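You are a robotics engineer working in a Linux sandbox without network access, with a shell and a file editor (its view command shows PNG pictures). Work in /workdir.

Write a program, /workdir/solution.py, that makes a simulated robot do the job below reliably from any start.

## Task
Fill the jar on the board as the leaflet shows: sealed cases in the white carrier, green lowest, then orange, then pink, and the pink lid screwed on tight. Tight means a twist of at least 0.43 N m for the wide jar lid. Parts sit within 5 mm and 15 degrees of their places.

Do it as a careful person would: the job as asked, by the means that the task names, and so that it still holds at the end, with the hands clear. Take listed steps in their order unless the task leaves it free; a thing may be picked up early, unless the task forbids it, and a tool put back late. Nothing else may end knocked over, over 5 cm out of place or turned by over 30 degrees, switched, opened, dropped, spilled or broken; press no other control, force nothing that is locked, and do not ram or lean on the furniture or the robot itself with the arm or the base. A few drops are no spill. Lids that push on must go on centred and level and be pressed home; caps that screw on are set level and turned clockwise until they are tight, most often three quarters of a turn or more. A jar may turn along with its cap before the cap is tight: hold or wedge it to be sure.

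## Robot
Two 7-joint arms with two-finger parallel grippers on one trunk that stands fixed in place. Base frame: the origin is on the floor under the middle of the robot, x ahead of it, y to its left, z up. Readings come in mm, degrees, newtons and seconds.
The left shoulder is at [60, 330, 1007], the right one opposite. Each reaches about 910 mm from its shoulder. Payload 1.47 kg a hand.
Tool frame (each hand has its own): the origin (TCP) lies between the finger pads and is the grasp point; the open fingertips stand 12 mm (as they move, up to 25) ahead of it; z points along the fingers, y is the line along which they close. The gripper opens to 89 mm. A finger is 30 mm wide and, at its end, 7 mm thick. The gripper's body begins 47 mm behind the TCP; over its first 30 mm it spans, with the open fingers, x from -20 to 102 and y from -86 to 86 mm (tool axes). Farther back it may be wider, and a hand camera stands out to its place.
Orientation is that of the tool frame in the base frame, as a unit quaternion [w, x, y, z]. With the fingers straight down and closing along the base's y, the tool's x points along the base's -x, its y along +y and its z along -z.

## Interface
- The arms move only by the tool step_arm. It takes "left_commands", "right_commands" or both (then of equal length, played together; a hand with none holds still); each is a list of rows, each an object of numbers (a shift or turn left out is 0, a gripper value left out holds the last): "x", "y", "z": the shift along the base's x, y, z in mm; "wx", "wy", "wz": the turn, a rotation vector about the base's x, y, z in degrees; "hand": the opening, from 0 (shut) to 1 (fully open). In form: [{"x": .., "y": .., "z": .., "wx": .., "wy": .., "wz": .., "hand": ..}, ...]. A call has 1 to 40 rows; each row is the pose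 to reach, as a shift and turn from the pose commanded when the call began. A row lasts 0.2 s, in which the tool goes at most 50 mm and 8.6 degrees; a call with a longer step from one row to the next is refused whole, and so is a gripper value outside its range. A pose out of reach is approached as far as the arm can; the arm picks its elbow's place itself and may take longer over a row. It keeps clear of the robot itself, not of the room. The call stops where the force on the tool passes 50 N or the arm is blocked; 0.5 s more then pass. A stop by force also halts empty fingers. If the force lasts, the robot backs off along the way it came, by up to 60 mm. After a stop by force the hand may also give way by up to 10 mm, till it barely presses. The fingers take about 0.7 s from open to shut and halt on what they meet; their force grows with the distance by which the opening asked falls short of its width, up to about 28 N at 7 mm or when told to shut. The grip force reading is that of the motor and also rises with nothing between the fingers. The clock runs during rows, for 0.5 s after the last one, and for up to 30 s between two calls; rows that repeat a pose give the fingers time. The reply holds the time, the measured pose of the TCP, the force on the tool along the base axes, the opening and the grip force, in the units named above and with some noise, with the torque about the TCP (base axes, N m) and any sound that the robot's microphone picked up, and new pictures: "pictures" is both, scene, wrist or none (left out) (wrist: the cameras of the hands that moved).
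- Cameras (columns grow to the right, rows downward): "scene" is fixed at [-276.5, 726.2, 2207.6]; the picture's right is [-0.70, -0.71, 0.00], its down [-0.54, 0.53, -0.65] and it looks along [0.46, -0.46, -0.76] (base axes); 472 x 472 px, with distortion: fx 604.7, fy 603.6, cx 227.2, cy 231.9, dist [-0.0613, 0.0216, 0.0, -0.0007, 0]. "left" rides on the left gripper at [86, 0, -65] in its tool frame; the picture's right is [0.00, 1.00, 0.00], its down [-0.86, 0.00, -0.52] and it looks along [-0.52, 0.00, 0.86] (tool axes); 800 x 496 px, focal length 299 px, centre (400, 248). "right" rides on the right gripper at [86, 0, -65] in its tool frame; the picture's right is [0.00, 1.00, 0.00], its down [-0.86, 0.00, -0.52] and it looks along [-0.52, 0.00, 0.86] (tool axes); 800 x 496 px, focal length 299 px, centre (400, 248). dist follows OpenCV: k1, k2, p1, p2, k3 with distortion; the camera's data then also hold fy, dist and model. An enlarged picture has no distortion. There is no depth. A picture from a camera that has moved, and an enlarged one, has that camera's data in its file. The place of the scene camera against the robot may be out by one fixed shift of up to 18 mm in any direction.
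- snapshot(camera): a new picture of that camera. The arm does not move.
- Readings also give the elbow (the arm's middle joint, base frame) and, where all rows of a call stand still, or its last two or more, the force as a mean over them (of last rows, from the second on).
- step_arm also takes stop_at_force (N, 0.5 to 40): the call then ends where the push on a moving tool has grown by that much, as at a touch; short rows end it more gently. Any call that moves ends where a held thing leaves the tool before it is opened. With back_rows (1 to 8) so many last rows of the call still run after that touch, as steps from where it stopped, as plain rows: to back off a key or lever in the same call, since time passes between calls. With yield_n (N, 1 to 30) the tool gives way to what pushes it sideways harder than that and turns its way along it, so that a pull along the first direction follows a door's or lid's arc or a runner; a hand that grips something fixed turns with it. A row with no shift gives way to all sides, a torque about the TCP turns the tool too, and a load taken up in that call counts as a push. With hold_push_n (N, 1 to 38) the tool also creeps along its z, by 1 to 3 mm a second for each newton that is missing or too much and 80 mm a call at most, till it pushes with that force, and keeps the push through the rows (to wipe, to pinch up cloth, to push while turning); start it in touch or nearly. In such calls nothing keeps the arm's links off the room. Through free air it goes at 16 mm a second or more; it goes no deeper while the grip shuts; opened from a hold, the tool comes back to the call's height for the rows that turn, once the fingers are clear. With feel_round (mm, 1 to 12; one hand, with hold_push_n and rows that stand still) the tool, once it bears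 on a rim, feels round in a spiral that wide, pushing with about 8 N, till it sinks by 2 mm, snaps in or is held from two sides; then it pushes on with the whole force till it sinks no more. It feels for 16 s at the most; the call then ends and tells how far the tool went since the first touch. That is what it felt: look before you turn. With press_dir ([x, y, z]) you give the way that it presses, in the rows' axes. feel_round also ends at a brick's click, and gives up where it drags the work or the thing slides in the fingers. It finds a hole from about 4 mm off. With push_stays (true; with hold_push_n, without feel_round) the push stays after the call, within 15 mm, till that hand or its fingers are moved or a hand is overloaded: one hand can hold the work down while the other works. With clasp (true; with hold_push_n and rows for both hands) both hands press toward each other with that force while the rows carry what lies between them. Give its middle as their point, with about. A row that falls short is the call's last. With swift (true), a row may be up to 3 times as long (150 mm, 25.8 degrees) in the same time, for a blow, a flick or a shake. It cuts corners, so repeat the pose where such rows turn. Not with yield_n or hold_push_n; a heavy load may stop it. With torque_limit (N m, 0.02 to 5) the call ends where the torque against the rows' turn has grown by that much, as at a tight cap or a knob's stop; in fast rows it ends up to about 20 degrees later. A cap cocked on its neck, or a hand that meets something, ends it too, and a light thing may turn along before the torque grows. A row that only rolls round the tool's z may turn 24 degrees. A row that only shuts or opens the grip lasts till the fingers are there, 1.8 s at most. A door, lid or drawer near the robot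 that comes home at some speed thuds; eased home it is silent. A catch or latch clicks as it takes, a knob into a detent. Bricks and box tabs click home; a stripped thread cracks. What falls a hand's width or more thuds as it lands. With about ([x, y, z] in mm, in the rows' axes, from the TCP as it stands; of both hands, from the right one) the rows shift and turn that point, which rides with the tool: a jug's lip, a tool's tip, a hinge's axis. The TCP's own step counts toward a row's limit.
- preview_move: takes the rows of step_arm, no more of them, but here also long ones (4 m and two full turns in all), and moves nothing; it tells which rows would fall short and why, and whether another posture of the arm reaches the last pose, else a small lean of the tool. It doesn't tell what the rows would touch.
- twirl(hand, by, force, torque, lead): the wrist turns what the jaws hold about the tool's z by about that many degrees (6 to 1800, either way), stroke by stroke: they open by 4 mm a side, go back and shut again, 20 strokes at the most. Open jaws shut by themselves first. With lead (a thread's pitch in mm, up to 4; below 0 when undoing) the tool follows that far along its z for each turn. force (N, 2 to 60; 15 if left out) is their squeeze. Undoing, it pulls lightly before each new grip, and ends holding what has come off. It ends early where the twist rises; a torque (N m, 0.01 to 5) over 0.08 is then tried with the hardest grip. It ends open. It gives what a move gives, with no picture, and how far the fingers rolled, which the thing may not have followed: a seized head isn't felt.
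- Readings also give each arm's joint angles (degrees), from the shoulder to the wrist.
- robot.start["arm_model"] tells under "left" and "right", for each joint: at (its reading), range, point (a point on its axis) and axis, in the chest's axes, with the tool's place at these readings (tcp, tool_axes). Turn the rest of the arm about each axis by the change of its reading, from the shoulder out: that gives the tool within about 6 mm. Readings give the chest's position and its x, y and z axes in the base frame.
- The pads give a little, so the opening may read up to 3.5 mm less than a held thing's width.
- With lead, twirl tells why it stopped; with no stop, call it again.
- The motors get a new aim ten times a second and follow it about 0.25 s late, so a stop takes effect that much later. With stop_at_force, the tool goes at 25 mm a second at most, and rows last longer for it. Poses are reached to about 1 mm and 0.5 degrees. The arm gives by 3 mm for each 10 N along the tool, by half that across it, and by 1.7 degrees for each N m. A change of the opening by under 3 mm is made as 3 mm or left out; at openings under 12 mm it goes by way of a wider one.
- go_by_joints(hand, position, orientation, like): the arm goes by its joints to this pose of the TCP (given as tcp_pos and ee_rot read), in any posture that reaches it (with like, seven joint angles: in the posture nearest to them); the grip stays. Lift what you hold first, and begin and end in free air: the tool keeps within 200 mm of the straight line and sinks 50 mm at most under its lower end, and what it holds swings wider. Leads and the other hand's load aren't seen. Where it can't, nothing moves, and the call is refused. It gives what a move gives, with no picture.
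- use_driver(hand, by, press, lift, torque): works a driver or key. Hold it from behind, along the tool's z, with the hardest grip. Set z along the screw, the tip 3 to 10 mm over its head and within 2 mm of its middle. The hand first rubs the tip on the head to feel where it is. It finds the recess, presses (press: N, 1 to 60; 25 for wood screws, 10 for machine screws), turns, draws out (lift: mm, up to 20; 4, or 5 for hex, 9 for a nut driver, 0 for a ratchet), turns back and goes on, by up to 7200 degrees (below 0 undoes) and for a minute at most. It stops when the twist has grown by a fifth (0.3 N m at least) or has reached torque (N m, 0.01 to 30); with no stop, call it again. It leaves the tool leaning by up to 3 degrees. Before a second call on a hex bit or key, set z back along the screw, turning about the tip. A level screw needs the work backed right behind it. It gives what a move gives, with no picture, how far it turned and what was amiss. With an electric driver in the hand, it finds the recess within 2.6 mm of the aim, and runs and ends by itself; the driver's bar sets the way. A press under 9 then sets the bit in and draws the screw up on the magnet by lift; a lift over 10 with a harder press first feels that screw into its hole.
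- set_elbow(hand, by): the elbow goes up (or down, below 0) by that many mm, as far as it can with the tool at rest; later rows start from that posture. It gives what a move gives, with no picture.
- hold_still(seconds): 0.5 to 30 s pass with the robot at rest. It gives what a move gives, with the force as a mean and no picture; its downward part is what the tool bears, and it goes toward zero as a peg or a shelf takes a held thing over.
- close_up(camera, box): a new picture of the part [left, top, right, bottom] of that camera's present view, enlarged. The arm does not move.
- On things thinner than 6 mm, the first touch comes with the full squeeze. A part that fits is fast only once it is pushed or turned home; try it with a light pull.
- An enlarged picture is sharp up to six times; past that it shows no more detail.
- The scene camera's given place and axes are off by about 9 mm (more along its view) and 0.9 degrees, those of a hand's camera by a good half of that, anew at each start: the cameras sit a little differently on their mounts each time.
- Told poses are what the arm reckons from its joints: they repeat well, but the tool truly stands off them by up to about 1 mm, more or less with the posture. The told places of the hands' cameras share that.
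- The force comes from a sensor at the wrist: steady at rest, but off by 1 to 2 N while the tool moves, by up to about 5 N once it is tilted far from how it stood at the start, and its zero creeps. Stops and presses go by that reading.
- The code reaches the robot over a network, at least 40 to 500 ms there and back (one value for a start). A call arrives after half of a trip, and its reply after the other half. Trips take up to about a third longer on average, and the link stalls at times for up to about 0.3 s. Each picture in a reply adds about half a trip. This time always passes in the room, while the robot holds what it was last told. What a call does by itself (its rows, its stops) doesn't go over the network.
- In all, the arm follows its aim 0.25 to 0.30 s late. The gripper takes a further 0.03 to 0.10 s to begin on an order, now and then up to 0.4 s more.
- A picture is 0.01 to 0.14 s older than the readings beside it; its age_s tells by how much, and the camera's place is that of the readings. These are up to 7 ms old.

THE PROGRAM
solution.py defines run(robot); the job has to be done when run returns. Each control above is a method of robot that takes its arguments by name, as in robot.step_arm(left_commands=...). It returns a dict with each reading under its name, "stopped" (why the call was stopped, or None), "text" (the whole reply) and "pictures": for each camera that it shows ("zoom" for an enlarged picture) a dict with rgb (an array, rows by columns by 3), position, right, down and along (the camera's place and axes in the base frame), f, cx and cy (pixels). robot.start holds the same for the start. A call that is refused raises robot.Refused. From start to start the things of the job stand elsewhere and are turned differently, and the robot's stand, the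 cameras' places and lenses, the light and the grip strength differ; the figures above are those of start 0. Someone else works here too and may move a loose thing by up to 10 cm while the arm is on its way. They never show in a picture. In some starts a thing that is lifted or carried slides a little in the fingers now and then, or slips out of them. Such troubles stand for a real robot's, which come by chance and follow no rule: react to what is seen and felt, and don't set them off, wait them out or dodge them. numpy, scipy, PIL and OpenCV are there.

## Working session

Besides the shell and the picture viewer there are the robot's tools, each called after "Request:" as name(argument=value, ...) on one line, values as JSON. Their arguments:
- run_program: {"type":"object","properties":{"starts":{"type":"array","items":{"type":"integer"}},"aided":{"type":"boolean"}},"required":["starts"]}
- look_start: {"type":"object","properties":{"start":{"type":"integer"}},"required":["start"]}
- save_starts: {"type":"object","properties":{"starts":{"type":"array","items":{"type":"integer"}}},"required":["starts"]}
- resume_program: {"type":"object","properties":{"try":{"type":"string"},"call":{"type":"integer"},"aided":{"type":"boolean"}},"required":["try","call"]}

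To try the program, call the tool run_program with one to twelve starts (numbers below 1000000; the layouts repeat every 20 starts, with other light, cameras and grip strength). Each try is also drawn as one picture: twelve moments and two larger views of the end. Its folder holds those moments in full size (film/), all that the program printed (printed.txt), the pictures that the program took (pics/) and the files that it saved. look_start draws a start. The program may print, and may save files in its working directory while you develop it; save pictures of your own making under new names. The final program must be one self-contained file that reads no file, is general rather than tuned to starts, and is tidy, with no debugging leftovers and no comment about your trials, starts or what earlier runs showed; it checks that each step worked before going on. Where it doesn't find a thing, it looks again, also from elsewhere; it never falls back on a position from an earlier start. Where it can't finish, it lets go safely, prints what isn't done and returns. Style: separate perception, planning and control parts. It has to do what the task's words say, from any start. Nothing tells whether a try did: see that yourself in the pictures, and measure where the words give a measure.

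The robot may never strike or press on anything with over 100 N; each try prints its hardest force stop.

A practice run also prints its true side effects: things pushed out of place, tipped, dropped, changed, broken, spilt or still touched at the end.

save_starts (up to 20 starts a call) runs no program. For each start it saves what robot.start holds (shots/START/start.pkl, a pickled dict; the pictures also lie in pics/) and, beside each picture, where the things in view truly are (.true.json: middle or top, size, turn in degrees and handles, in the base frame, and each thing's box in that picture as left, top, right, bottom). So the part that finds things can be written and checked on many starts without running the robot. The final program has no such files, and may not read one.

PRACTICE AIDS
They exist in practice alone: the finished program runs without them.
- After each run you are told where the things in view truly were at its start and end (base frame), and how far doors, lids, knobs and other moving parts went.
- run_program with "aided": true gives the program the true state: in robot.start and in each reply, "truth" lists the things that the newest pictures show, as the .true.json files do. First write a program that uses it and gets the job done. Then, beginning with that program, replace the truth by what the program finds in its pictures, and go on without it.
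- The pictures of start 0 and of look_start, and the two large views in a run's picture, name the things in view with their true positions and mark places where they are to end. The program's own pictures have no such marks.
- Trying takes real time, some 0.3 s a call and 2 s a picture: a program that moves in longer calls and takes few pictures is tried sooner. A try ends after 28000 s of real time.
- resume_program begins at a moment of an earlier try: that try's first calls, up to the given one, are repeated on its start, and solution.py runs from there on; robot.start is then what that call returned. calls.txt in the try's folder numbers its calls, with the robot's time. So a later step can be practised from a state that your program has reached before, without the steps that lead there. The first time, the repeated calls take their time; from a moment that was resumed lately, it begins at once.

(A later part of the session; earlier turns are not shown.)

```bash
cd /workdir; cat src/d_calib.py src/e_models.py src/f_find.py
```

```text
# =====================================================================================
# Perception: where a hand's camera truly sits
# =====================================================================================

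NOMINAL_MOUNT = Pose([86.3, 0.0, -64.8], turn([0, -31.15, 0]) @ turn([0, 0, 90]))

# Edges of a fully open finger as its camera sees them, in the tool frame: ends, points, way out.
FINGER_EDGES = (
    ((8.0, 44.7, 11.3), (-11.0, 44.7, 11.3), 12, (0, -1, 0.3)),
    ((-15.0, 44.53, 6.0), (-15.0, 44.52, -22.0), 16, (-0.3, -1, 0)),
    ((15.15, 51.85, 9.0), (15.15, 51.88, 1.6), 8, (0.3, 1, 0)),
    ((7.65, 58.4, -1.0), (7.65, 58.49, -17.5), 12, (0.3, 1, 0)),
    ((14.45, 48.0, 11.12), (14.45, 50.8, 11.12), 4, (1, 0, 1)),
)


def measure_mount(pictures):
    """The camera's pose in the tool frame, from the outline of the open fingers in its pictures."""
    views = [View(picture, NOMINAL_MOUNT) for picture in pictures]
    outline = joined(line(np.multiply(a, mirror), np.multiply(b, mirror), count, np.multiply(out, mirror), BRIGHTER)
                     for mirror in ((1, 1, 1), (1, -1, 1)) for a, b, count, out in FINGER_EDGES)
    normals = project_outline(views[0], Pose(), outline)[1]
    shift = np.zeros(3)
    for across, along, step, gap in ((18, 40, 1.5, 4), (2, 3, 0.5, 2)):
        shifts = shift + grid(span(across, step), span(across, step), span(along, 1.5 * step)) @ NOMINAL_MOUNT.R.T
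        pixels = views[0].project(outline.points + shifts[:, None])
        score = 0
        for view in views:
            grey = cv2.GaussianBlur(view.log.mean(2), (0, 0), 1.0)
            rise = sample(grey, pixels + gap * normals) - sample(grey, pixels - gap * normals)
            score = score + np.clip(rise, -0.7, 0.7).mean(1)
        shift = shifts[np.argmax(score)]
    fit = fit_outline(views, lambda view, pose: outline, Pose(shift), [6, 6, 8, 1.2, 1.2, 1.2],
                      [1.5, 1.0, 0.7, 0.5], faint=0.15, tolerance=0.2)
    return Fit(fit.pose.inverse() * NOMINAL_MOUNT, fit.support)
# =====================================================================================
# Perception: how the parts look
# =====================================================================================

# Colour as (log red/green, log blue/green), less that of the board in the same light.
CHROMA = {"green": (-1.1, -0.3), "orange": (0.52, -0.72), "pink": (0.68, 0.6),
          "lid": (0.12, 0.35), "white": (-0.17, 0.27)}
TO_CHROMA = np.array([[1.0, -1.0, 0.0], [0.0, -1.0, 1.0]])


def away_from(colour):
    """The change of log colour at the edge of a thing of this colour, whatever the shade."""
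    return -unit(np.array(CHROMA[colour]) @ TO_CHROMA)


def silhouette(solid, view, pose, spacing, contrast):
    pixels = view.project(pose.apply(solid.corners))
    ring = cv2.convexHull(pixels.astype(np.float32), returnPoints=False)[:, 0]
    ring = np.r_[ring, ring[:1]]
    run = np.r_[0, np.cumsum(np.linalg.norm(np.diff(pixels[ring], axis=0), axis=1))]
    middle = solid.corners.mean(0)
    count = int(np.clip(run[-1] / (spacing * view.scale(pose.apply(middle))), 4, 200))
    at = (np.arange(count) + 0.5) * run[-1] / count
    k = np.clip(np.searchsorted(run, at) - 1, 0, len(ring) - 2)
    a, b = solid.corners[ring[k]], solid.corners[ring[k + 1]]
    points = a + (b - a) * ((at - run[k]) / (run[k + 1] - run[k] + 1e-9))[:, None]
    return Outline(points, unit(b - a), unit(points - middle), np.ones((count, 1)) * contrast)


def polygon(corners, count, contrast=ANY):
    """The sides of a flat polygon, short of its corners."""
    corners = np.asarray(corners, float)
    return joined(line(a + 0.15 * (b - a), b - 0.15 * (b - a), count, unit((a + b) / 2 - corners.mean(0)), contrast)
                  for a, b in zip(corners, np.roll(corners, 1, axis=0)))


# How far (mm) edges are sought, round by round, when a pose is known well, fairly and roughly.
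CLOSE_REACHES = (2.5, 1.8, 1.2, 0.8)
FAIR_REACHES, WIDE_REACHES = (4, *CLOSE_REACHES), (6, 4, *CLOSE_REACHES)


@dataclass
class Model:
    """The look of a part: (solid, spacing, contrast) bodies and (outline, facing) marks on them."""
    bodies: list
    marks: list = field(default_factory=list)
    faint: float = 0.04
    load: list = field(default_factory=list)  # poses of the cases that it carries

    def fit(self, views, pose, freedom, reaches=CLOSE_REACHES):
        blur = 1.0 / views[0].scale(pose.p)
        return fit_outline(views, self.outline, pose, freedom, reaches, self.faint, max(0.4, 0.65 * blur))

    def outline(self, view, pose):
        """The edges that the view should show."""
        eye = pose.local(view.camera.p)
        pieces = [silhouette(solid, view, pose, spacing, contrast) for solid, spacing, contrast in self.bodies]
        pieces += [mark[(unit(eye - mark.points) * facing).sum(1) > 0.25] for mark, facing in self.marks]
        outline = joined(pieces)
        if len(self.bodies) > 1:
            for solid, _, _ in self.bodies:
                outline = outline[~solid.hides(outline.points, eye, -0.3)]
        return outline[view.behind((CASE_BLOCK, pose * case) for case in self.load).sees(pose.apply(outline.points))]


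SEAL_TOP = np.array([[5.9, -5.1, 9.1], [15.5, -5.1, 9.1], [15.5, 5.1, 9.1], [5.9, 5.1, 9.1]])
SEAL_SIDE = np.array([[17.2, -5.1, -5.8], [17.2, -5.1, 6.7], [17.2, 5.1, 6.7], [17.2, 5.1, -5.8]])


def case_model(colour):
    off_seal = unit(-away_from(colour) - 0.6 * BRIGHTER)
    return Model([(CASE_BODY, 2.0, away_from(colour))],
                 [(polygon(SEAL_TOP, 5, off_seal), UP), (polygon(SEAL_SIDE, 3, off_seal), heading(0))], faint=0.06)


OFF_WHITE = unit(away_from("white") - 0.35 * BRIGHTER)
CARRIER_MODEL = Model(
    [(CARRIER_DISC, 5.0, OFF_WHITE), (CARRIER_POST, 4.0, ANY), (CARRIER_KNOB, 2.0, ANY)]
    + [(pin, 4.0, OFF_WHITE) for pin in CARRIER_PINS],
    [(polygon(CARRIER_POST.corners[3:], 5), UP)], faint=0.025)
LID_MODEL = Model([(LID_CAP, 4.0, away_from("lid"))])
MODELS = {"carrier": CARRIER_MODEL, "lid": LID_MODEL, **{colour: case_model(colour) for colour in LAYERS}}

BOARD_EDGES = polygon([[BOARD_X[i], BOARD_Y[j], 0] for i, j in ((0, 0), (1, 0), (1, 1), (0, 1))], 24,
                      unit([0.4, 0.4, -0.8]))
JAR_MODEL = Model([(JAR_FOOT, 5.0, away_from("white"))] + [(chock, 3.0, BRIGHTER) for chock in CHOCKS])


def jar_outline(view, pose):
    """Foot, chocks and those stretches of the rim that the thread does not cross."""
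    eye = unit(pose.local(view.camera.p)[:2])
    outer = circle(JAR_MOUTH + 2, JAR_HEIGHT, 90, away_from("white"))
    inner = circle(JAR_MOUTH, JAR_HEIGHT, 90, -away_from("white"))
    rim = outer[outer.outward[:, :2] @ eye < -0.1] + inner[inner.outward[:, :2] @ eye > 0.7]
    return Model(JAR_MODEL.bodies, [(rim, UP)]).outline(view, pose)
# =====================================================================================
# Perception: finding the parts
# =====================================================================================


def disk(radius):
    return cv2.getStructuringElement(cv2.MORPH_ELLIPSE, (2 * round(radius) + 1,) * 2)


def shadow(view, solids, border):
    """A mask of the pixels that placed solids cover, with a border of so many pixels."""
    mask = np.zeros(view.rgb.shape[:2], np.uint8)
    for solid, where in solids:
        pixels = view.project(where.apply(solid.corners))
        cv2.fillConvexPoly(mask, cv2.convexHull(np.clip(pixels, -1e4, 1e4).astype(np.int32)), 1)
    return cv2.dilate(mask, disk(border))


def hidden(view, points):
    """Which points lie outside the picture or behind the hand."""
    pixels = view.project(points)
    return ~view.shows(pixels) | (sample(shadow(view, view.screens, 2), pixels) > 0)


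def sweep(views, outline, z, xs, ys):
    """How well a flat outline at height z matches the pictures at each place of a grid."""
    step = xs[1] - xs[0]
    cells = np.round(outline.points[:, :2] / step).astype(int)
    pad = np.abs(cells).max(0)
    gx, gy = (np.arange(-p, len(a) + p) * step + a[0] for a, p in zip((xs, ys), pad))
    plane = grid(gx, gy, [z]).reshape(len(gx), len(gy), 3)
    normals = outline.tangents[:, 1::-1] * [1, -1]
    normals = normals * np.sign((normals * outline.outward[:, :2]).sum(1))[:, None]
    score = np.zeros((len(xs), len(ys)), np.float32)
    for view in views:
        top = cv2.GaussianBlur(sample(view.log, view.project(plane)), (0, 0), 0.8)
        seen = ndimage.binary_erosion(~hidden(view, plane), iterations=2)
        slopes = np.concatenate(np.gradient(top, axis=(0, 1)), axis=2) * seen[..., None]
        for (i, j), normal, contrast in zip(cells + pad, normals, outline.contrast):
            direction = np.outer(normal, contrast).ravel().astype(np.float32)
            score += np.tanh(slopes[i:i + len(xs), j:j + len(ys)] @ direction / 0.025)
    return score / (len(cells) * len(views))


def peaks(score, xs, ys, count, apart):
    size = int(apart / (xs[1] - xs[0]))
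    spots = np.argwhere(score == ndimage.maximum_filter(score, size))
    spots = sorted(spots, key=lambda ij: -score[tuple(ij)])[:count]
    return [(score[i, j], xs[i], ys[j]) for i, j in spots]


def find_board(views, heights=np.arange(737.0, 790.0, 8.0)):
    """The board's frame, from its edges, the chocks and the jar's foot."""
    chocks = joined(polygon(chock.corners[[1, 3, 7, 5]], 3, BRIGHTER) for chock in CHOCKS)
    pattern = BOARD_EDGES + chocks + polygon(JAR_FOOT.corners[8:], 3, away_from("white"))
    xs, ys = np.arange(300.0, 850.0, 4.0), np.arange(-300.0, 300.0, 4.0)
    _, x, y, z = max(peaks(sweep(views, pattern, z, xs, ys), xs, ys, 1, 40)[0] + (z,) for z in heights)
    return fit_outline(views, lambda view, pose: BOARD_EDGES + JAR_MODEL.outline(view, pose),
                       Pose([x, y, z]), [10, 10, 10, 0, 0, 3], [8, 6, 4, 3, 2], tolerance=1.2)


def fit_jar(views, pose, freedom=(3, 3, 2, 0, 0, 1)):
    return fit_outline(views, jar_outline, pose, freedom, [3, 2, 1.2, 0.8], faint=0.03, tolerance=0.5)


def chroma(view):
    return view.log @ TO_CHROMA.T.astype(np.float32) - view.board_chroma.astype(np.float32)


def board_chroma(view, board):
    """The colour of the bare board as this camera sees it."""
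    points = board.apply(grid(np.arange(*BOARD_X, 6.0), np.arange(*BOARD_Y, 6.0), [0]))
    return np.median(sample(view.log, view.project(points[~hidden(view, points)])), axis=0) @ TO_CHROMA.T


def colour_mask(view, colour):
    u, v = np.moveaxis(cv2.GaussianBlur(chroma(view), (0, 0), 0.7), 2, 0)
    tint = u + 0.4 * v  # the same in warm and in cool light
    return {"green": tint < -0.5,
            "orange": (u > 0.27) & (v < 0.1 - 0.6 * u) & (u > -0.4 * v),
            "pink": (tint > 0.5) & (v > 0.15),
            "lid": (tint > 0.13) & (tint < 0.45) & (v > 0.1 + 0.3 * u)}[colour]


@dataclass
class Patch:
    """A convex piece of a picture, with its place and its size (mm²) if it lay at some height."""
    hull: np.ndarray
    middle: np.ndarray
    area: float

    @staticmethod
    def about(view, pixels, z):
        hull = cv2.convexHull(np.float32(pixels))[:, 0]
        middle = view.on_level((hull.min(0) + hull.max(0)) / 2, z)
        slant = view.camera.local(middle)[2] / np.linalg.norm(middle - view.camera.p)
        return Patch(hull, middle, cv2.contourArea(hull) * slant / view.scale(middle) ** 2)


def patches(view, colour, z, areas):
    """The patches of a colour whose size lies within `areas`. Pieces that a seal parts are joined."""
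    size = max(1, int(1.5 * view.scale(view.on_level(view.size / 2, z)))) | 1
    mask = cv2.morphologyEx(colour_mask(view, colour).astype(np.uint8), cv2.MORPH_OPEN, np.ones((size, size)))
    mask = cv2.morphologyEx(mask, cv2.MORPH_CLOSE, np.ones((size + 2, size + 2)))
    contours = cv2.findContours(mask, cv2.RETR_EXTERNAL, cv2.CHAIN_APPROX_SIMPLE)[0]
    found = []
    for piece in (Patch.about(view, contour[:, 0], z) for contour in contours):
        if piece.area > 60:
            for other in found:
                both = Patch.about(view, np.r_[piece.hull, other.hull], z)
                if both.area < min(1500, 2 * (piece.area + other.area)):
                    piece, found = both, [patch for patch in found if patch is not other]
            found.append(piece)
    return [patch for patch in found if areas[0] < patch.area < areas[1]]


def leanings(tilts):
    """Turns that lean the z axis by each of the tilts, toward all sides."""
    return np.array([turn(tilt * heading(side)) for tilt in tilts
                     for side in np.linspace(0, 360, max(1, round(26 * np.sin(np.radians(tilt)))), endpoint=False)])


CASE_TURNS = np.array([lean @ turn([0, 0, yaw]) for lean in leanings([0, 13, 26, 40, 90, 154, 167, 180])
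                       for yaw in range(0, 360, 10)])
LID_TURNS = leanings([0, 6, 12, 18])


def match_hull(view, hull, middle, solid, turns):
    """For each turn of a solid, where it best fills a patch's hull, and by how much (mm) it misses."""
    ray = unit(middle - view.camera.p)
    across = unit(np.cross(view.camera.R[:, 1], ray))
    axes = np.c_[across, np.cross(ray, across), ray]
    ways = heading(np.arange(0, 360, 15.0))[:, :2]
    seen = view.rays(hull) @ axes
    reach = (seen[:, :2] / seen[:, 2:] @ ways.T).max(0) + 0.5 / view.f
    distance = np.linalg.norm(middle - view.camera.p)
    corners = (solid.corners @ turns.transpose(0, 2, 1) @ axes).astype(np.float32)
    model = (corners[..., :2] / (distance + corners[..., 2:]) @ ways.T.astype(np.float32)).max(1)
    design = np.concatenate([np.broadcast_to(ways, model.shape + (2,)), model[..., None]], axis=2)
    normal = design.transpose(0, 2, 1)
    answer = np.linalg.solve(normal @ design, (normal @ reach)[..., None])
    miss = np.sqrt((((design @ answer)[..., 0] - reach) ** 2).mean(1)) * distance
    answer = answer[..., 0]
    places = view.camera.p + np.c_[answer[:, :2], np.ones(len(turns))] @ axes.T * distance / answer[:, 2:]
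    return places, miss


def seal_match(view, colour, places, turns):
    """For each pose of a case: paleness where its seals would be, less that beside them."""
    paleness = np.clip(1 - chroma(view) @ np.float32(CHROMA[colour]) / np.sum(np.square(CHROMA[colour])), 0, 1)
    score = np.zeros(len(turns))
    for corners, facing in ((SEAL_TOP, UP), (SEAL_SIDE, heading(0))):
        middle = corners.mean(0)
        on = middle + 0.6 * (np.r_[corners, [middle]] - middle)
        beside = np.concatenate([middle + 0.3 * (corners - middle) + [0, side, 0] for side in (-8, 8)])
        values = sample(paleness, view.project(places[:, None] + np.r_[on, beside] @ turns.transpose(0, 2, 1)))
        shown = (unit(view.camera.p - places) * (turns @ facing)).sum(1)
        score += (values[:, :len(on)].mean(1) - values[:, len(on):].mean(1) - 0.25) * np.clip(2 * shown - 0.2, 0, 1)
    return score


def find_cases(view, colour, z, wanted, ledge):
    """The cases of a colour in one picture.

    `wanted` picks the patches by their place, and `ledge` tells where a case has something to lean on.
    """
    turns = CASE_TURNS
    tilts = np.degrees(np.arccos(np.clip(turns[:, 2, 2], -1, 1)))
    found = []
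    for patch in patches(view, colour, z, (400, 2300)):
        if not wanted(patch.middle) or not view.shows(patch.hull).all():
            continue
        places, miss = match_hull(view, patch.hull, patch.middle, CASE_BODY, turns)
        cost = miss - 1.5 * seal_match(view, colour, places, turns)
        fits = []
        for low, high in ((-1, 1), (1, 45), (1, 45), (89, 91), (135, 179), (179, 181)):
            costs = np.where((tilts > low) & (tilts < high), cost, np.inf)
            best = np.argmin(costs)
            sway = 12 if high - low > 2 else 3
            fits.append(MODELS[colour].fit([view], Pose(places[best], turns[best]), (4, 4, 6, sway, sway, 10)))
            cost[(turns * turns[best]).sum((1, 2)) > 1 + 2 * np.cos(np.radians(12))] = np.inf

        def merit(fit):
            askew = abs(wrap(fit.pose.tilt, 90)) > 8
            return (fit.support + 0.35 * sealed(view, colour, fit.pose) - 0.05 * (fit.pose.tilt > 45)
                    - askew * (0.02 if ledge(fit.pose.p) else 0.15))

        found.append(max(fits, key=merit))
    return found


def sealed(view, colour, pose):
    return seal_match(view, colour, pose.p[None], pose.R[None])[0]


def edge_score(view, outline, pose, reach=1.0):
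    """Share of an outline that has an edge of the picture close by."""
    pixels, normals = project_outline(view, pose, outline)
    scale = view.scale(pose.p)
    strength = find_edges(view, pixels, normals, outline.contrast, max(reach * scale, 1.0), max(scale, 1.0))[1]
    return float(np.mean(view.shows(pixels) * strength / (strength + 0.04))) if len(outline) else 0.0


def find_carrier(views, model, z, xs, ys, wanted, last_yaw):
    """The upright carrier, by its disc and then its pins and post. Of its three like turns, the nearest is taken."""
    disc = circle(50.5, 0, 48, OFF_WHITE)
    disc_model = Model(model.bodies[:1])
    fits = [Fit(Pose(), 0.0)]
    spots = [(x, y) for _, x, y in peaks(sweep(views, disc, z + 3, xs, ys), xs, ys, 8, 40) if wanted([x, y, z])]
    for x, y in spots[:3]:
        place = fit_outline(views, disc_model.outline, Pose([x, y, z]), [4, 4, 4, 0, 0, 0], [4, 3, 2],
                            faint=0.04, tolerance=1.0).pose.p
        pose = max((Pose.level(place, last_yaw + yaw) for yaw in range(-60, 60, 3)),
                   key=lambda at: sum(edge_score(view, model.outline(view, at), at) for view in views))
        fits.append(model.fit(views, pose, (4, 4, 3, 0, 0, 5)))
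    return max(fits, key=lambda fit: fit.support)


def find_lid(view, z, wanted):
    """The lid, lying on or near the height z."""
    fits = [Fit(Pose(), 0.0)]
    for patch in patches(view, "lid", z + LID_SKIRT, (5000, 18000)):
        if wanted(patch.middle):
            rim = patch.middle - LID_SKIRT * UP
            places, miss = match_hull(view, patch.hull, rim, LID_CAP, LID_TURNS)
            best = np.argmin(miss)
            for pose in (Pose(places[best], LID_TURNS[best]), Pose(rim)):
                fits.append(LID_MODEL.fit([view], pose, (10, 10, 8, 6, 6, 0), (8, 5, 3, 2, 1.2, 0.8)))
    return max(fits, key=lambda fit: fit.support)


def find_held(view, model, pose):
    """A thing that had this pose between the fingers and may have slid or swung; all in the tool's frame."""
    steps = [(0, 0, 0, 0, 0, 0), (0, 0, 7, 0, 0, 0), (0, 0, -5, 0, 0, 0), (0, 0, 3, 0, 12, 0), (0, 0, 3, 0, -12, 0)]
    steps += [(x, 0, z, 0, 0, 0) for x in (-7, 7) for z in (-4, 4)]
    freedom = (3, 0.03 * pose.p[2], 3, 3, 6, 3)
    fits = [model.fit([view], pose.stepped(np.array(step)), freedom, FAIR_REACHES) for step in steps]
    return max(fits, key=lambda fit: fit.support + 0.1 * (fit is fits[0]))


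def find_carrier_in_jar(view, model, last_yaw):
    """The carrier on the jar's floor; the view is one in the board's frame."""
    starts = [Pose.level(JAR_FLOOR * UP, last_yaw + yaw) for yaw in range(-60, 60, 10)]
    starts += [Pose.level(JAR_FLOOR * UP + 4 * heading(side), last_yaw) for side in range(0, 360, 45)]
    return max((model.fit([view], start, (4, 4, 0.7, 0, 0, 5), WIDE_REACHES) for start in starts),
               key=lambda fit: fit.support)


def find_lid_on_jar(view):
    """The lid on the jar's neck; the view is one in the board's frame."""
    return max((LID_MODEL.fit([view], Pose(LID_LOOSE * UP), (spread, spread, 5, spread + 1, spread + 1, 0), reaches)
                for spread, reaches in ((3, (5, 3, 2, 1.2, 0.8)), (10, (16, 10, 6, 4, 2, 1.2, 0.8)))),
               key=lambda fit: fit.support)


def cover(view, colour, pose):
    """The share of a case's top, if it had this pose, that has the colour in the picture; nan if it is hidden."""
    top = pose.apply(grid(span(12, 2), span(12, 2), [CASE_HEIGHT / 2]))
    pixels = view.project(top[view.sees(top)])
    return sample(colour_mask(view, colour).astype(np.float32), pixels).mean() if len(pixels) > 15 else np.nan


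def find_seated(view, colour, seat):
    """The case on or near a seat of the carrier."""
    starts = [Pose.level([0, 0, 0], yaw) for yaw in span(30, 10)] + [Pose([-1.5, y, 0]) for y in (-5, 5)]
    return max((MODELS[colour].fit([view], seat * start, (3, 3, 1, 3, 3, 6), FAIR_REACHES)
                for start in starts), key=lambda fit: fit.support)


# The space round the carrier as cells, and a case as points that fill it, in every turn that looks different.
CELL = 2.0
CELL_AXES = span(90, CELL), span(90, CELL), np.arange(-25.0, 125.0, CELL)
CASE_FILL = grid(span(16, 8), span(16, 8), span(8, 8))
CASE_FILL = CASE_FILL[CASE_BODY.holds(CASE_FILL, 0)]
STRAY_TURNS = np.array([lean @ turn([0, 0, yaw]) for lean in leanings(range(0, 91, 15)) for yaw in range(0, 90, 15)])


def carve(views, colour, known, radius):
    """The cells that the pictures allow for a case of this colour, and those of them that no known case explains.

    The views are in the carrier's frame, and have the carrier and all known cases as screens.
    """
    cells = grid(*CELL_AXES)
    shown, odd = [], np.zeros(len(cells), bool)
    for view in views:
        mask, pixels, scale = colour_mask(view, colour).astype(np.uint8), view.project(cells), view.scale(30 * UP)
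        shown.append(sample(cv2.morphologyEx(mask, cv2.MORPH_CLOSE, disk(6 * scale)), pixels) > 0)
        odd |= sample(mask & ~shadow(view, [(CASE_BLOCK, pose) for pose in known], 2.5 * scale), pixels) > 0
    free = (np.sum(shown, 0) >= 2) & (cells[:, 2] > 0) & (np.linalg.norm(cells[:, :2], axis=1) < radius)
    for solid, where in views[0].screens:
        free[free] = ~solid.holds(where.local(cells[free]), -1.0)
    for view, coloured in zip(views, shown):
        free[free & ~coloured] = ~view.sees(cells[free & ~coloured])
    shape = [len(axis) for axis in CELL_AXES]
    return free.reshape(shape), (free & odd).reshape(shape)


def stray_guesses(free, odd):
    """Poses in which a case fills the cells best, for each steepness, each also let down to the carrier's floor."""
    depth = ndimage.distance_transform_edt(free) - ndimage.distance_transform_edt(~free)
    worth = np.clip(depth, -3, 0.5) + odd
    centres = np.flatnonzero((depth > 1.5) & ndimage.binary_dilation(odd, iterations=3))
    centres = centres[np.argsort(-ndimage.uniform_filter(worth, 9).take(centres))[:900]]
    offsets = np.round(CASE_FILL @ STRAY_TURNS.transpose(0, 2, 1) / CELL).astype(int) @ np.array(free.strides)
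    scores = np.array([worth.take(centres[:, None] + offset, mode="clip").mean(1) for offset in offsets])
    places = grid(*CELL_AXES)[centres[scores.argmax(1)]]
    poses = [Pose(places[k], STRAY_TURNS[k]) for k in np.argsort(-scores.max(1))]
    for low, high in itertools.pairwise((-1, 10, 35, 50, 80, 91)):
        for pose in [pose for pose in poses if low < pose.tilt < high][:4]:
            yield pose
            gap = pose.apply(CASE_BODY.corners)[:, 2].min() - CARRIER_FLOOR
            if 2 < abs(gap) < 12:
                yield pose.shifted(-gap * UP)


def find_stray(views, colour, free, odd):
    """A case that lies anyhow on the carrier, short of which of its faces is which; see carve()."""
    model = Model(MODELS[colour].bodies, faint=MODELS[colour].faint)
    starts, best = list(stray_guesses(free, odd)), []
    for _ in range(4):
        fits = [model.fit(views, start, (3, 3, 3, 9, 9, 9), FAIR_REACHES) for start in starts]
        best = sorted(best + fits, key=lambda fit: -fit.support)[:2]
        if best[1].support > 0.5:
            break
        starts = [fit.pose * Pose(R=turn(axis)) for fit in best for axis in 14 * np.r_[np.eye(3), -np.eye(3)]]
    return best[0]
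```

```bash
cd /workdir; cat src/g_scene.py src/h_reach.py src/j_control.py
```

```text
# =====================================================================================
# Perception: what lies where
# =====================================================================================

# The support from which a fit is believed: of a part, of one that the jar partly hides, and of the clear jar itself.
SURE, LIKELY, FAINT = 0.4, 0.33, 0.25
# How far off its place, in mm and degrees, a part may be: by the task, as measured, and where it is easily bettered.
ALLOWED, SEATED, NEAT = (5.0, 15.0), (4.0, 12.5), (3.4, 11.0)


@dataclass(eq=False)
class Thing:
    kind: str  # "carrier", "lid" or the colour of a case
    pose: Pose
    part: Part = None

    def __post_init__(self):
        self.part = self.part or PARTS[self.kind]

    @property
    def name(self):
        return self.kind + " case" * (self.kind in LAYERS)

    @property
    def middle(self):
        return self.pose.apply(self.part.middle * UP)


class Scene:
    """The board, the things that lie about and those that are in and on the jar."""

    def __init__(self):
        self.board = None
        self.loose = []
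        self.carrier = None  # while it is in the jar
        self.lid = None      # while it is on the jar
        self.carrier_yaw = CARRIER_SEATS[0].yaw  # as it was last left, which tells its bays apart
        self.packed = {}     # (layer, bay) -> pose of the case, in the carrier's frame
        self.stray = None    # place, in that frame, of a case that lies on the carrier but not in a bay
        self.margin = 35.0   # how far off the board things are looked for

    def missing(self, kind):
        """How many things of a kind have yet to go into the jar or onto it."""
        if kind in LAYERS:
            return len(BAYS) - sum(LAYERS[layer] == kind for layer, _ in self.packed)
        return int(getattr(self, kind) is None)

    def open_layer(self):
        """The number of full layers."""
        return next((layer for layer, colour in enumerate(LAYERS) if self.missing(colour)), len(LAYERS))

    def full(self):
        return self.open_layer() == len(LAYERS)

    def unaccounted(self):
        """Whether a case of the open layer is known to be neither in a bay nor on the board."""
        return any(self.missing(colour) > len(self.lying(colour)) for colour in LAYERS[self.open_layer():][:1])

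    def lying(self, kind):
        return [thing for thing in self.loose if thing.kind == kind]

    def forget(self, thing):
        self.loose = [other for other in self.loose if other is not thing]

    def model(self, kind):
        if kind == "carrier":
            return replace(CARRIER_MODEL, load=list(self.packed.values()))
        return MODELS[kind]

    def solids(self, thing):
        """The placed solids of a thing; for the carrier, with those of its cases."""
        load = self.packed.values() if thing.kind == "carrier" else []
        return ([(solid, thing.pose) for solid in thing.part.solids]
                + [(CASE_BLOCK, thing.pose * case) for case in load])

    def seat(self, layer, bay):
        return self.carrier.pose * case_seat(layer, bay)

    def carrier_seat(self, pose):
        """That place of the carrier in the jar which is nearest to a pose."""
        return min((self.board * seat for seat in CARRIER_SEATS), key=lambda seat: abs(wrap(seat.yaw - pose.yaw)))

    def crooked(self, limits):
        """The places, as (layer, bay), whose cases are not this near to their seats."""
        return [place for place, pose in self.packed.items() if not pose.near(case_seat(*place), *limits)]

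    def to_set_right(self):
        """The places of the crooked cases that lie open and are about to be covered."""
        return [(layer, bay) for layer, bay in self.crooked(SEATED if self.carrier else NEAT)
                if (layer + 1, bay) not in self.packed and (layer < self.open_layer() or not self.carrier)]

    def worst_miss(self, pose):
        """How far sideways of its place in the jar any case lies, if the carrier has this pose."""
        seat = self.carrier_seat(pose)
        return max(np.linalg.norm(((pose * case).p - (seat * case_seat(*place)).p)[:2])
                   for place, case in self.packed.items())

    def best_stand(self, pose):
        """That pose of the filled carrier, near this one, which brings its cases nearest to their places."""
        seat = self.carrier_seat(pose)
        return min(map(seat.shifted, grid(span(1.6, 0.2), span(1.6, 0.2), [0])), key=self.worst_miss)

    def off_centre(self):
        pose, best = self.carrier.pose, self.best_stand(self.carrier.pose)
        return not pose.near(best, 1.6, 2.5) or self.worst_miss(pose) > max(2.8, self.worst_miss(best) + 0.6)

    def off_board(self, points):
        """How far points lie outside the board's edges, seen from above."""
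        local = self.board.local(points)[..., :2]
        return np.maximum([BOARD_X[0], BOARD_Y[0]] - local, local - [BOARD_X[1], BOARD_Y[1]]).max(-1)

    def rested(self, thing, eye):
        """The pose slid along the line of sight till the thing lies on the board or the table."""
        pose = thing.pose.levelled() if thing.pose.tilt < (5 if thing.kind == "lid" else 12) else thing.pose
        ray = (pose.p - eye) / (pose.p - eye)[2]
        for _ in range(2):
            points = pose.apply(thing.part.solids[0].corners)
            on_board = self.off_board(points) < (-6 if pose.tilt > 1 else -0.3 * thing.part.radius)
            pose = pose.shifted(ray * (self.board.p[2] - BOARD_THICKNESS * ~on_board - points[:, 2]).max())
        return pose

    def spot(self, view, kind, within):
        """Fits of the loose things of a kind that a picture shows no farther off than `within`."""
        z, eye = self.board.p[2], view.camera.p
        spaces = [(solid, self.board) for solid in [JAR_BODY] + FITTINGS]
        if kind in LAYERS:
            spaces += [(LID_KNOB, lid.pose) for lid in self.lying("lid")]
        if kind in LAYERS and (self.packed or self.stray is not None):
            spaces += [(CARRIER_SPACE, carrier.pose) for carrier in self.lying("carrier")]

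        def wanted(point):
            point = np.asarray(point)
            ring = point + 0.5 * PARTS[kind].radius * heading(np.arange(0, 360, 45.0))
            return (self.off_board(point) < self.margin and np.linalg.norm((point - eye)[:2]) < within
                    and not any(solid.hides(at.local([point]), at.local(eye), 0)[0] for solid, at in spaces)
                    and not hidden(view, ring).any())

        if kind == "carrier":
            xs, ys = (np.arange(low - self.margin, high + self.margin, 3.0) + origin
                      for (low, high), origin in zip((BOARD_X, BOARD_Y), self.board.p))
            return [find_carrier([view], self.model(kind), z, xs, ys, wanted, self.carrier_yaw)]
        if kind == "lid":
            return [find_lid(view, z, wanted)]
        return find_cases(view, kind, z + CASE_HEIGHT / 2, wanted, lambda point: -4 < self.off_board(point) < 25)

    def update(self, view, within=np.inf, kinds=PARTS, expected=None):
        """Take in a picture: what it shows replaces what was known of the same things, and of an expected one."""
        self.forget(expected)
        for kind in filter(self.missing, kinds):
            fits = self.spot(view, kind, within)
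            if expected and expected.kind == kind:
                fits.append(self.model(kind).fit([view], expected.pose, (5, 5, 4, 6, 6, 6), WIDE_REACHES))
            seen = [Thing(kind, self.rested(Thing(kind, fit.pose), view.camera.p))
                    for fit in sorted(fits, key=lambda fit: -fit.support) if fit.support > SURE]
            distinct = []
            for thing in seen + self.lying(kind):
                if all(np.linalg.norm(thing.pose.p - other.pose.p) > thing.part.radius for other in distinct):
                    distinct.append(thing)
            self.loose = [thing for thing in self.loose if thing.kind != kind] + distinct[:self.missing(kind)]

    def read_bays(self, view, carrier, filled=None):
        """Take in how high each bay of the carrier is filled, and how its topmost case lies.

        A case that was neither there before nor just put in the place `filled` has to show its seal.
        """
        carrier_view = view.within(carrier.pose).behind((solid, Pose()) for solid in CARRIER.solids)
        for bay in BAYS:
            view = carrier_view.behind((CASE_BLOCK, pose) for place, pose in self.packed.items() if place[1] != bay)
            for layer, colour in reversed(list(enumerate(LAYERS))):
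                seat, expected = case_seat(layer, bay), (layer, bay) in (filled, *self.packed)
                bare = cover(view, colour, seat) < 0.2  # or paled by glare
                if (expected or not bare) and (layer == 0 or (layer - 1, bay) in self.packed):
                    fit = find_seated(view, colour, seat)
                    if (fit.support > SURE and fit.pose.near(seat, 9, 35)
                            and (expected or sealed(view, colour, fit.pose) > 0.1)):
                        self.packed[layer, bay] = fit.pose
                        break
                if not bare:
                    break
                self.packed.pop((layer, bay), None)

    def read_stray(self, views, carrier):
        """Take in whether a case lies amiss on the carrier or against it; returns that case, or None."""
        for view in views:  # one that fell into its place may show its seal from one side only
            known = dict(self.packed)
            self.read_bays(view, carrier)
            self.packed.update(known)
        self.loose = [thing for thing in self.loose
                      if thing.kind not in LAYERS or np.linalg.norm((thing.pose.p - carrier.pose.p)[:2]) > 72]
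        cases = [(CASE_BLOCK, thing.pose) for thing in self.loose if thing.kind in LAYERS]
        views = [view.behind(self.solids(carrier) + cases).within(carrier.pose) for view in views]
        for layer, colour in enumerate(LAYERS):
            known = [pose for place, pose in self.packed.items() if place[0] == layer]
            known += [carrier.pose.inverse() * case.pose for case in self.lying(colour)]
            if len(known) >= len(BAYS):
                continue
            free, odd = carve(views, colour, known, JAR_RADIUS + (0 if self.carrier else 18))
            share = odd.sum() * CELL ** 3 / CASE_BODY.hull.volume
            if share > 0.22:
                fit = find_stray(views, colour, free, odd)
                if self.carrier or share > 0.6 or fit.support > FAINT:
                    self.stray = fit.pose.p
                    return Thing(colour, carrier.pose * fit.pose)
        self.stray = None
        return None

    def read_jar(self, view):
        """Take in what is on the jar, or else what is in it."""
        carrier = find_carrier_in_jar(view.within(self.board), self.model("carrier"), self.carrier_yaw - self.board.yaw)
        if self.full():
            lid = find_lid_on_jar(view.within(self.board))
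            self.lid = Thing("lid", self.board * lid.pose) if lid.support > max(LIKELY, carrier.support) else None
        if self.lid is None:
            self.carrier = Thing("carrier", self.board * carrier.pose) if carrier.support > LIKELY else None
            if self.carrier:
                self.read_bays(view, self.carrier)
# =====================================================================================
# Planning: what an arm can reach
# =====================================================================================


class Chain:
    """The kinematics of one arm, with its elbow kept up."""

    SEED = np.array([30.0, 0, 0, 110, 0, 60, 0])
    SPARE = np.array([6.0, 6, 6, 6, 6, 6, 12])  # kept from the joints' limits

    def __init__(self, model, chest):
        self.at = np.array(model["at"], float)
        self.range = np.array(model["range"], float)
        self.points = chest.apply(model["point"])
        self.axes = unit(model["axis"]) @ chest.R.T
        self.tool = chest * Pose(model["tcp"], Rotation.from_matrix(np.transpose(model["tool_axes"])).as_matrix())
        self.shoulder = self.points[1]
        self.stretch = np.linalg.norm(np.diff(self.points[[1, 3, 5]], axis=0), axis=1).sum() - 12
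        self.wrist = self.tool.local(self.points[5])

    def forward(self, joints):
        """The tool's pose, and a point on each joint's axis and that axis."""
        frame, points, axes = Pose(), [], []
        for point, axis, R in zip(self.points, self.axes, turn(self.axes * (joints - self.at)[:, None])):
            points.append(frame.apply(point))
            axes.append(frame.R @ axis)
            frame = frame * Pose(point - R @ point, R)
        return frame * self.tool, np.array(points), np.array(axes)

    def between(self, start, end, steps):
        """The tool's poses between the steps of a straight way from one set of joint angles to another."""
        return [self.forward(joints)[0] for joints in np.linspace(start, end, steps + 1)[1:-1]]

    def at_ease(self, joints, wrist):
        """Whether the arm keeps off its limits and off the other arm's shoulder."""
        return (np.all((joints > self.range[:, 0] + self.SPARE) & (joints < self.range[:, 1] - self.SPARE))
                and np.linalg.norm(wrist - self.shoulder) < self.stretch
                and np.linalg.norm(wrist[:2] - self.shoulder[:2] * [1, -1]) > 245)

    def solve(self, pose):
        """Joint angles that reach a pose with something to spare, or None."""
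        shoulder = pose.local(self.shoulder)
        nearest = np.hypot(np.hypot(*shoulder[:2]) - np.hypot(*self.wrist[:2]), shoulder[2] - self.wrist[2])
        if nearest > self.stretch:
            return None
        joints = self.SEED.copy()
        for _ in range(30):
            tool, points, axes = self.forward(joints)
            step = tool.step_to(pose)
            error = np.r_[step[:3] / 300, np.radians(step[3:]), -np.radians(joints[2])]
            if np.abs(error).max() < 3e-4:
                joints[6] = wrap(joints[6])
                return joints if self.at_ease(joints, points[5]) else None
            jacobian = np.vstack([np.cross(axes, tool.p - points).T / 300, axes.T, np.eye(7)[2]])
            change = np.linalg.solve(jacobian.T @ jacobian + 1e-4 * np.eye(7), jacobian.T @ error)
            joints += np.degrees(change) * min(1.0, 0.4 / np.abs(change[:6]).max())
        return None

    def leaned_in(self, pose, pivot, most):
        """The pose, leaned about a pivot toward the shoulder no more than is needed to reach it, or None."""
        axis = unit(np.cross(UP, self.shoulder - pivot))
        for lean in np.arange(0, most + 1, 2.0):
            R = turn(lean * axis)
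            leaned = Pose(pivot + R @ (pose.p - pivot), R @ pose.R)
            if self.solve(leaned) is not None:
                return leaned
        return None
# =====================================================================================
# Control
# =====================================================================================


class Trouble(Exception):
    """A step did not go as planned; the message says how."""


class Refused(Trouble):
    """The robot would not make a move, and stayed where it was."""


class Arm:
    """One arm with its gripper, its camera and what it holds."""

    ROW_KEYS = ("x", "y", "z", "wx", "wy", "wz")

    def __init__(self, robot, name):
        self.robot, self.name = robot, name
        lens = robot.start["pictures"][name]
        self.lens = lens["f"], np.array([lens["cx"], lens["cy"]]), np.array(lens["rgb"].shape[1::-1])
        self.mount, self.finger_pictures = NOMINAL_MOUNT, []
        self.board_chroma = (0.25, -0.32)
        self.held = self.grip = None  # the thing in the fingers, and the tool's pose in its frame
        self.read(robot.start)
        self.aim = self.pose  # the pose last commanded, from which rows count

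    def read(self, reply):
        w, x, y, z = reply[self.name + "_ee_rot"]
        self.pose = Pose(reply[self.name + "_tcp_pos"], Rotation.from_quat([x, y, z, w]).as_matrix())
        self.joints = np.array(reply[self.name + "_joint angles"], float)
        self.opening = float(reply[self.name + "_opening"])

    def command(self, control, goal, **arguments):
        """Make one call that should end at the goal; returns its reply."""
        try:
            reply = getattr(self.robot, control)(**arguments)
        except self.robot.Refused as refusal:
            raise Refused(f"the {self.name} arm refused a move: {refusal}") from None
        self.read(reply)
        self.aim = goal if goal and not reply["stopped"] and self.pose.near(goal, 3, 2) else self.pose
        if self.held:
            self.held.pose = self.pose * self.grip.inverse()
            if self.opening < self.held.part.width - 6:
                lost = self.release(self.held.part.width + 4.5)  # lest the fingers keep hold of something else
                raise Trouble(f"the {lost.name} slipped out of the fingers")
        return reply

    def arrive(self, goal):
        if not self.pose.near(goal, 5, 3):
            raise Trouble(f"the {self.name} arm was stopped short of its goal")

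    def swing(self, goal, joints):
        """Go by the joints through free air."""
        x, y, z, w = Rotation.from_matrix(goal.R).as_quat().tolist()
        self.command("go_by_joints", goal, hand=self.name, position=goal.p.tolist(), orientation=[w, x, y, z],
                     like=joints.tolist())
        self.arrive(goal)

    def rows(self, poses, stride):
        rows, here = [], self.aim
        for pose in poses:
            step = here.step_to(pose)
            count = int(max(np.linalg.norm(step[:3]) / stride, np.linalg.norm(step[3:]) / 6.0)) + 1
            rows += [dict(zip(self.ROW_KEYS, self.aim.step_to(at).tolist())) for at in here.way_to(pose, count)]
            here = pose
        return {self.name + "_commands": rows}

    def glide(self, *poses):
        """Go straight from pose to pose."""
        goal = poses[-1]
        reply = self.command("step_arm", goal, **self.rows(poses, 28.0))
        if not reply["stopped"] and self.aim is not goal and self.pose.near(goal, 20, 8):
            self.command("step_arm", goal, **self.rows([goal], 28.0))
        self.arrive(goal)

    def feel(self, goal, force):
        """Go slowly toward a goal till something pushes back; returns how far short of it that was."""
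        self.command("step_arm", goal, stop_at_force=force, **self.rows([goal], 5.0))
        return float(np.linalg.norm(self.pose.p - goal.p))

    def rub(self, goal, force):
        """Keep pressing along the fingers while going to a goal."""
        rows = self.rows([self.aim] * 5 + self.aim.way_to(goal, 8) + [goal], 5.0)
        self.command("step_arm", None, hold_push_n=force, **rows)

    def settle(self):
        """Press along the fingers and feel round till what they hold sinks."""
        self.command("step_arm", None, hold_push_n=8, feel_round=8, **{self.name + "_commands": [{}] * 40})

    def screw(self, angle, torque, lead):
        """Turn what is between the fingers clockwise; returns the twist at which it stopped, or zero."""
        reply = self.command("twirl", None, hand=self.name, by=angle, force=20, torque=torque,
                             lead=float(np.copysign(lead, angle)))
        why = reply["stopped"] or ""
        reached = re.search(r"([\d.]+) N m", why)
        return torque if "torque asked" in why else float(reached[1]) if reached else 0.0

    def weigh(self):
        """The downward force on the tool at rest."""
        return -self.command("hold_still", self.aim, seconds=1.0)[self.name + "_ft_force"][2]

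    def set_opening(self, opening):
        if abs(opening - self.opening) > 2:
            self.command("step_arm", self.aim, **{self.name + "_commands": [{"hand": opening / FULL_OPENING}]})

    def seize(self, thing, grip):
        self.set_opening(max(thing.part.width - 11, 0))
        if abs(self.opening - thing.part.width) > 3:
            self.set_opening(thing.part.opening)
            raise Trouble(f"the fingers did not close on the {thing.name}")
        self.held, self.grip = thing, grip

    def release(self, opening):
        thing, self.held = self.held, None
        self.set_opening(opening)
        return thing

    def view(self, picture):
        told = Pose(picture["position"], Rotation.from_matrix(np.c_[picture["right"], picture["down"],
                                                                     picture["along"]]).as_matrix())
        self.pose = told * NOMINAL_MOUNT.inverse()
        screens = [(solid, self.pose) for solid in finger_solids(self.opening)]
        return View(picture, self.pose * self.mount, screens, self.board_chroma)

    def look(self):
        """The camera's whole view. With the fingers wide open, it also tells where the camera sits."""
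        picture = self.robot.snapshot(camera=self.name)["pictures"][self.name]
        if self.opening > FULL_OPENING - 1.5 and len(self.finger_pictures) < 3:
            fit = measure_mount(self.finger_pictures + [picture])
            if fit.support > 0.6:
                self.mount = fit.pose
                self.finger_pictures.append(picture)
        return self.view(picture)

    def look_at(self, point, radius):
        """An enlarged view of a ball about a point."""
        focal, centre, size = self.lens
        q = (self.pose * self.mount).local(point)
        half = size / size[1] * np.clip(radius * focal * np.linalg.norm(q) / q[2] ** 2, size[1] / 12, size[1] / 2)
        middle = np.clip(centre + focal * q[:2] / q[2], half, size - half)
        reply = self.robot.close_up(camera=self.name, box=np.r_[middle - half, middle + half].tolist())
        return self.view(reply["pictures"]["zoom"])
```

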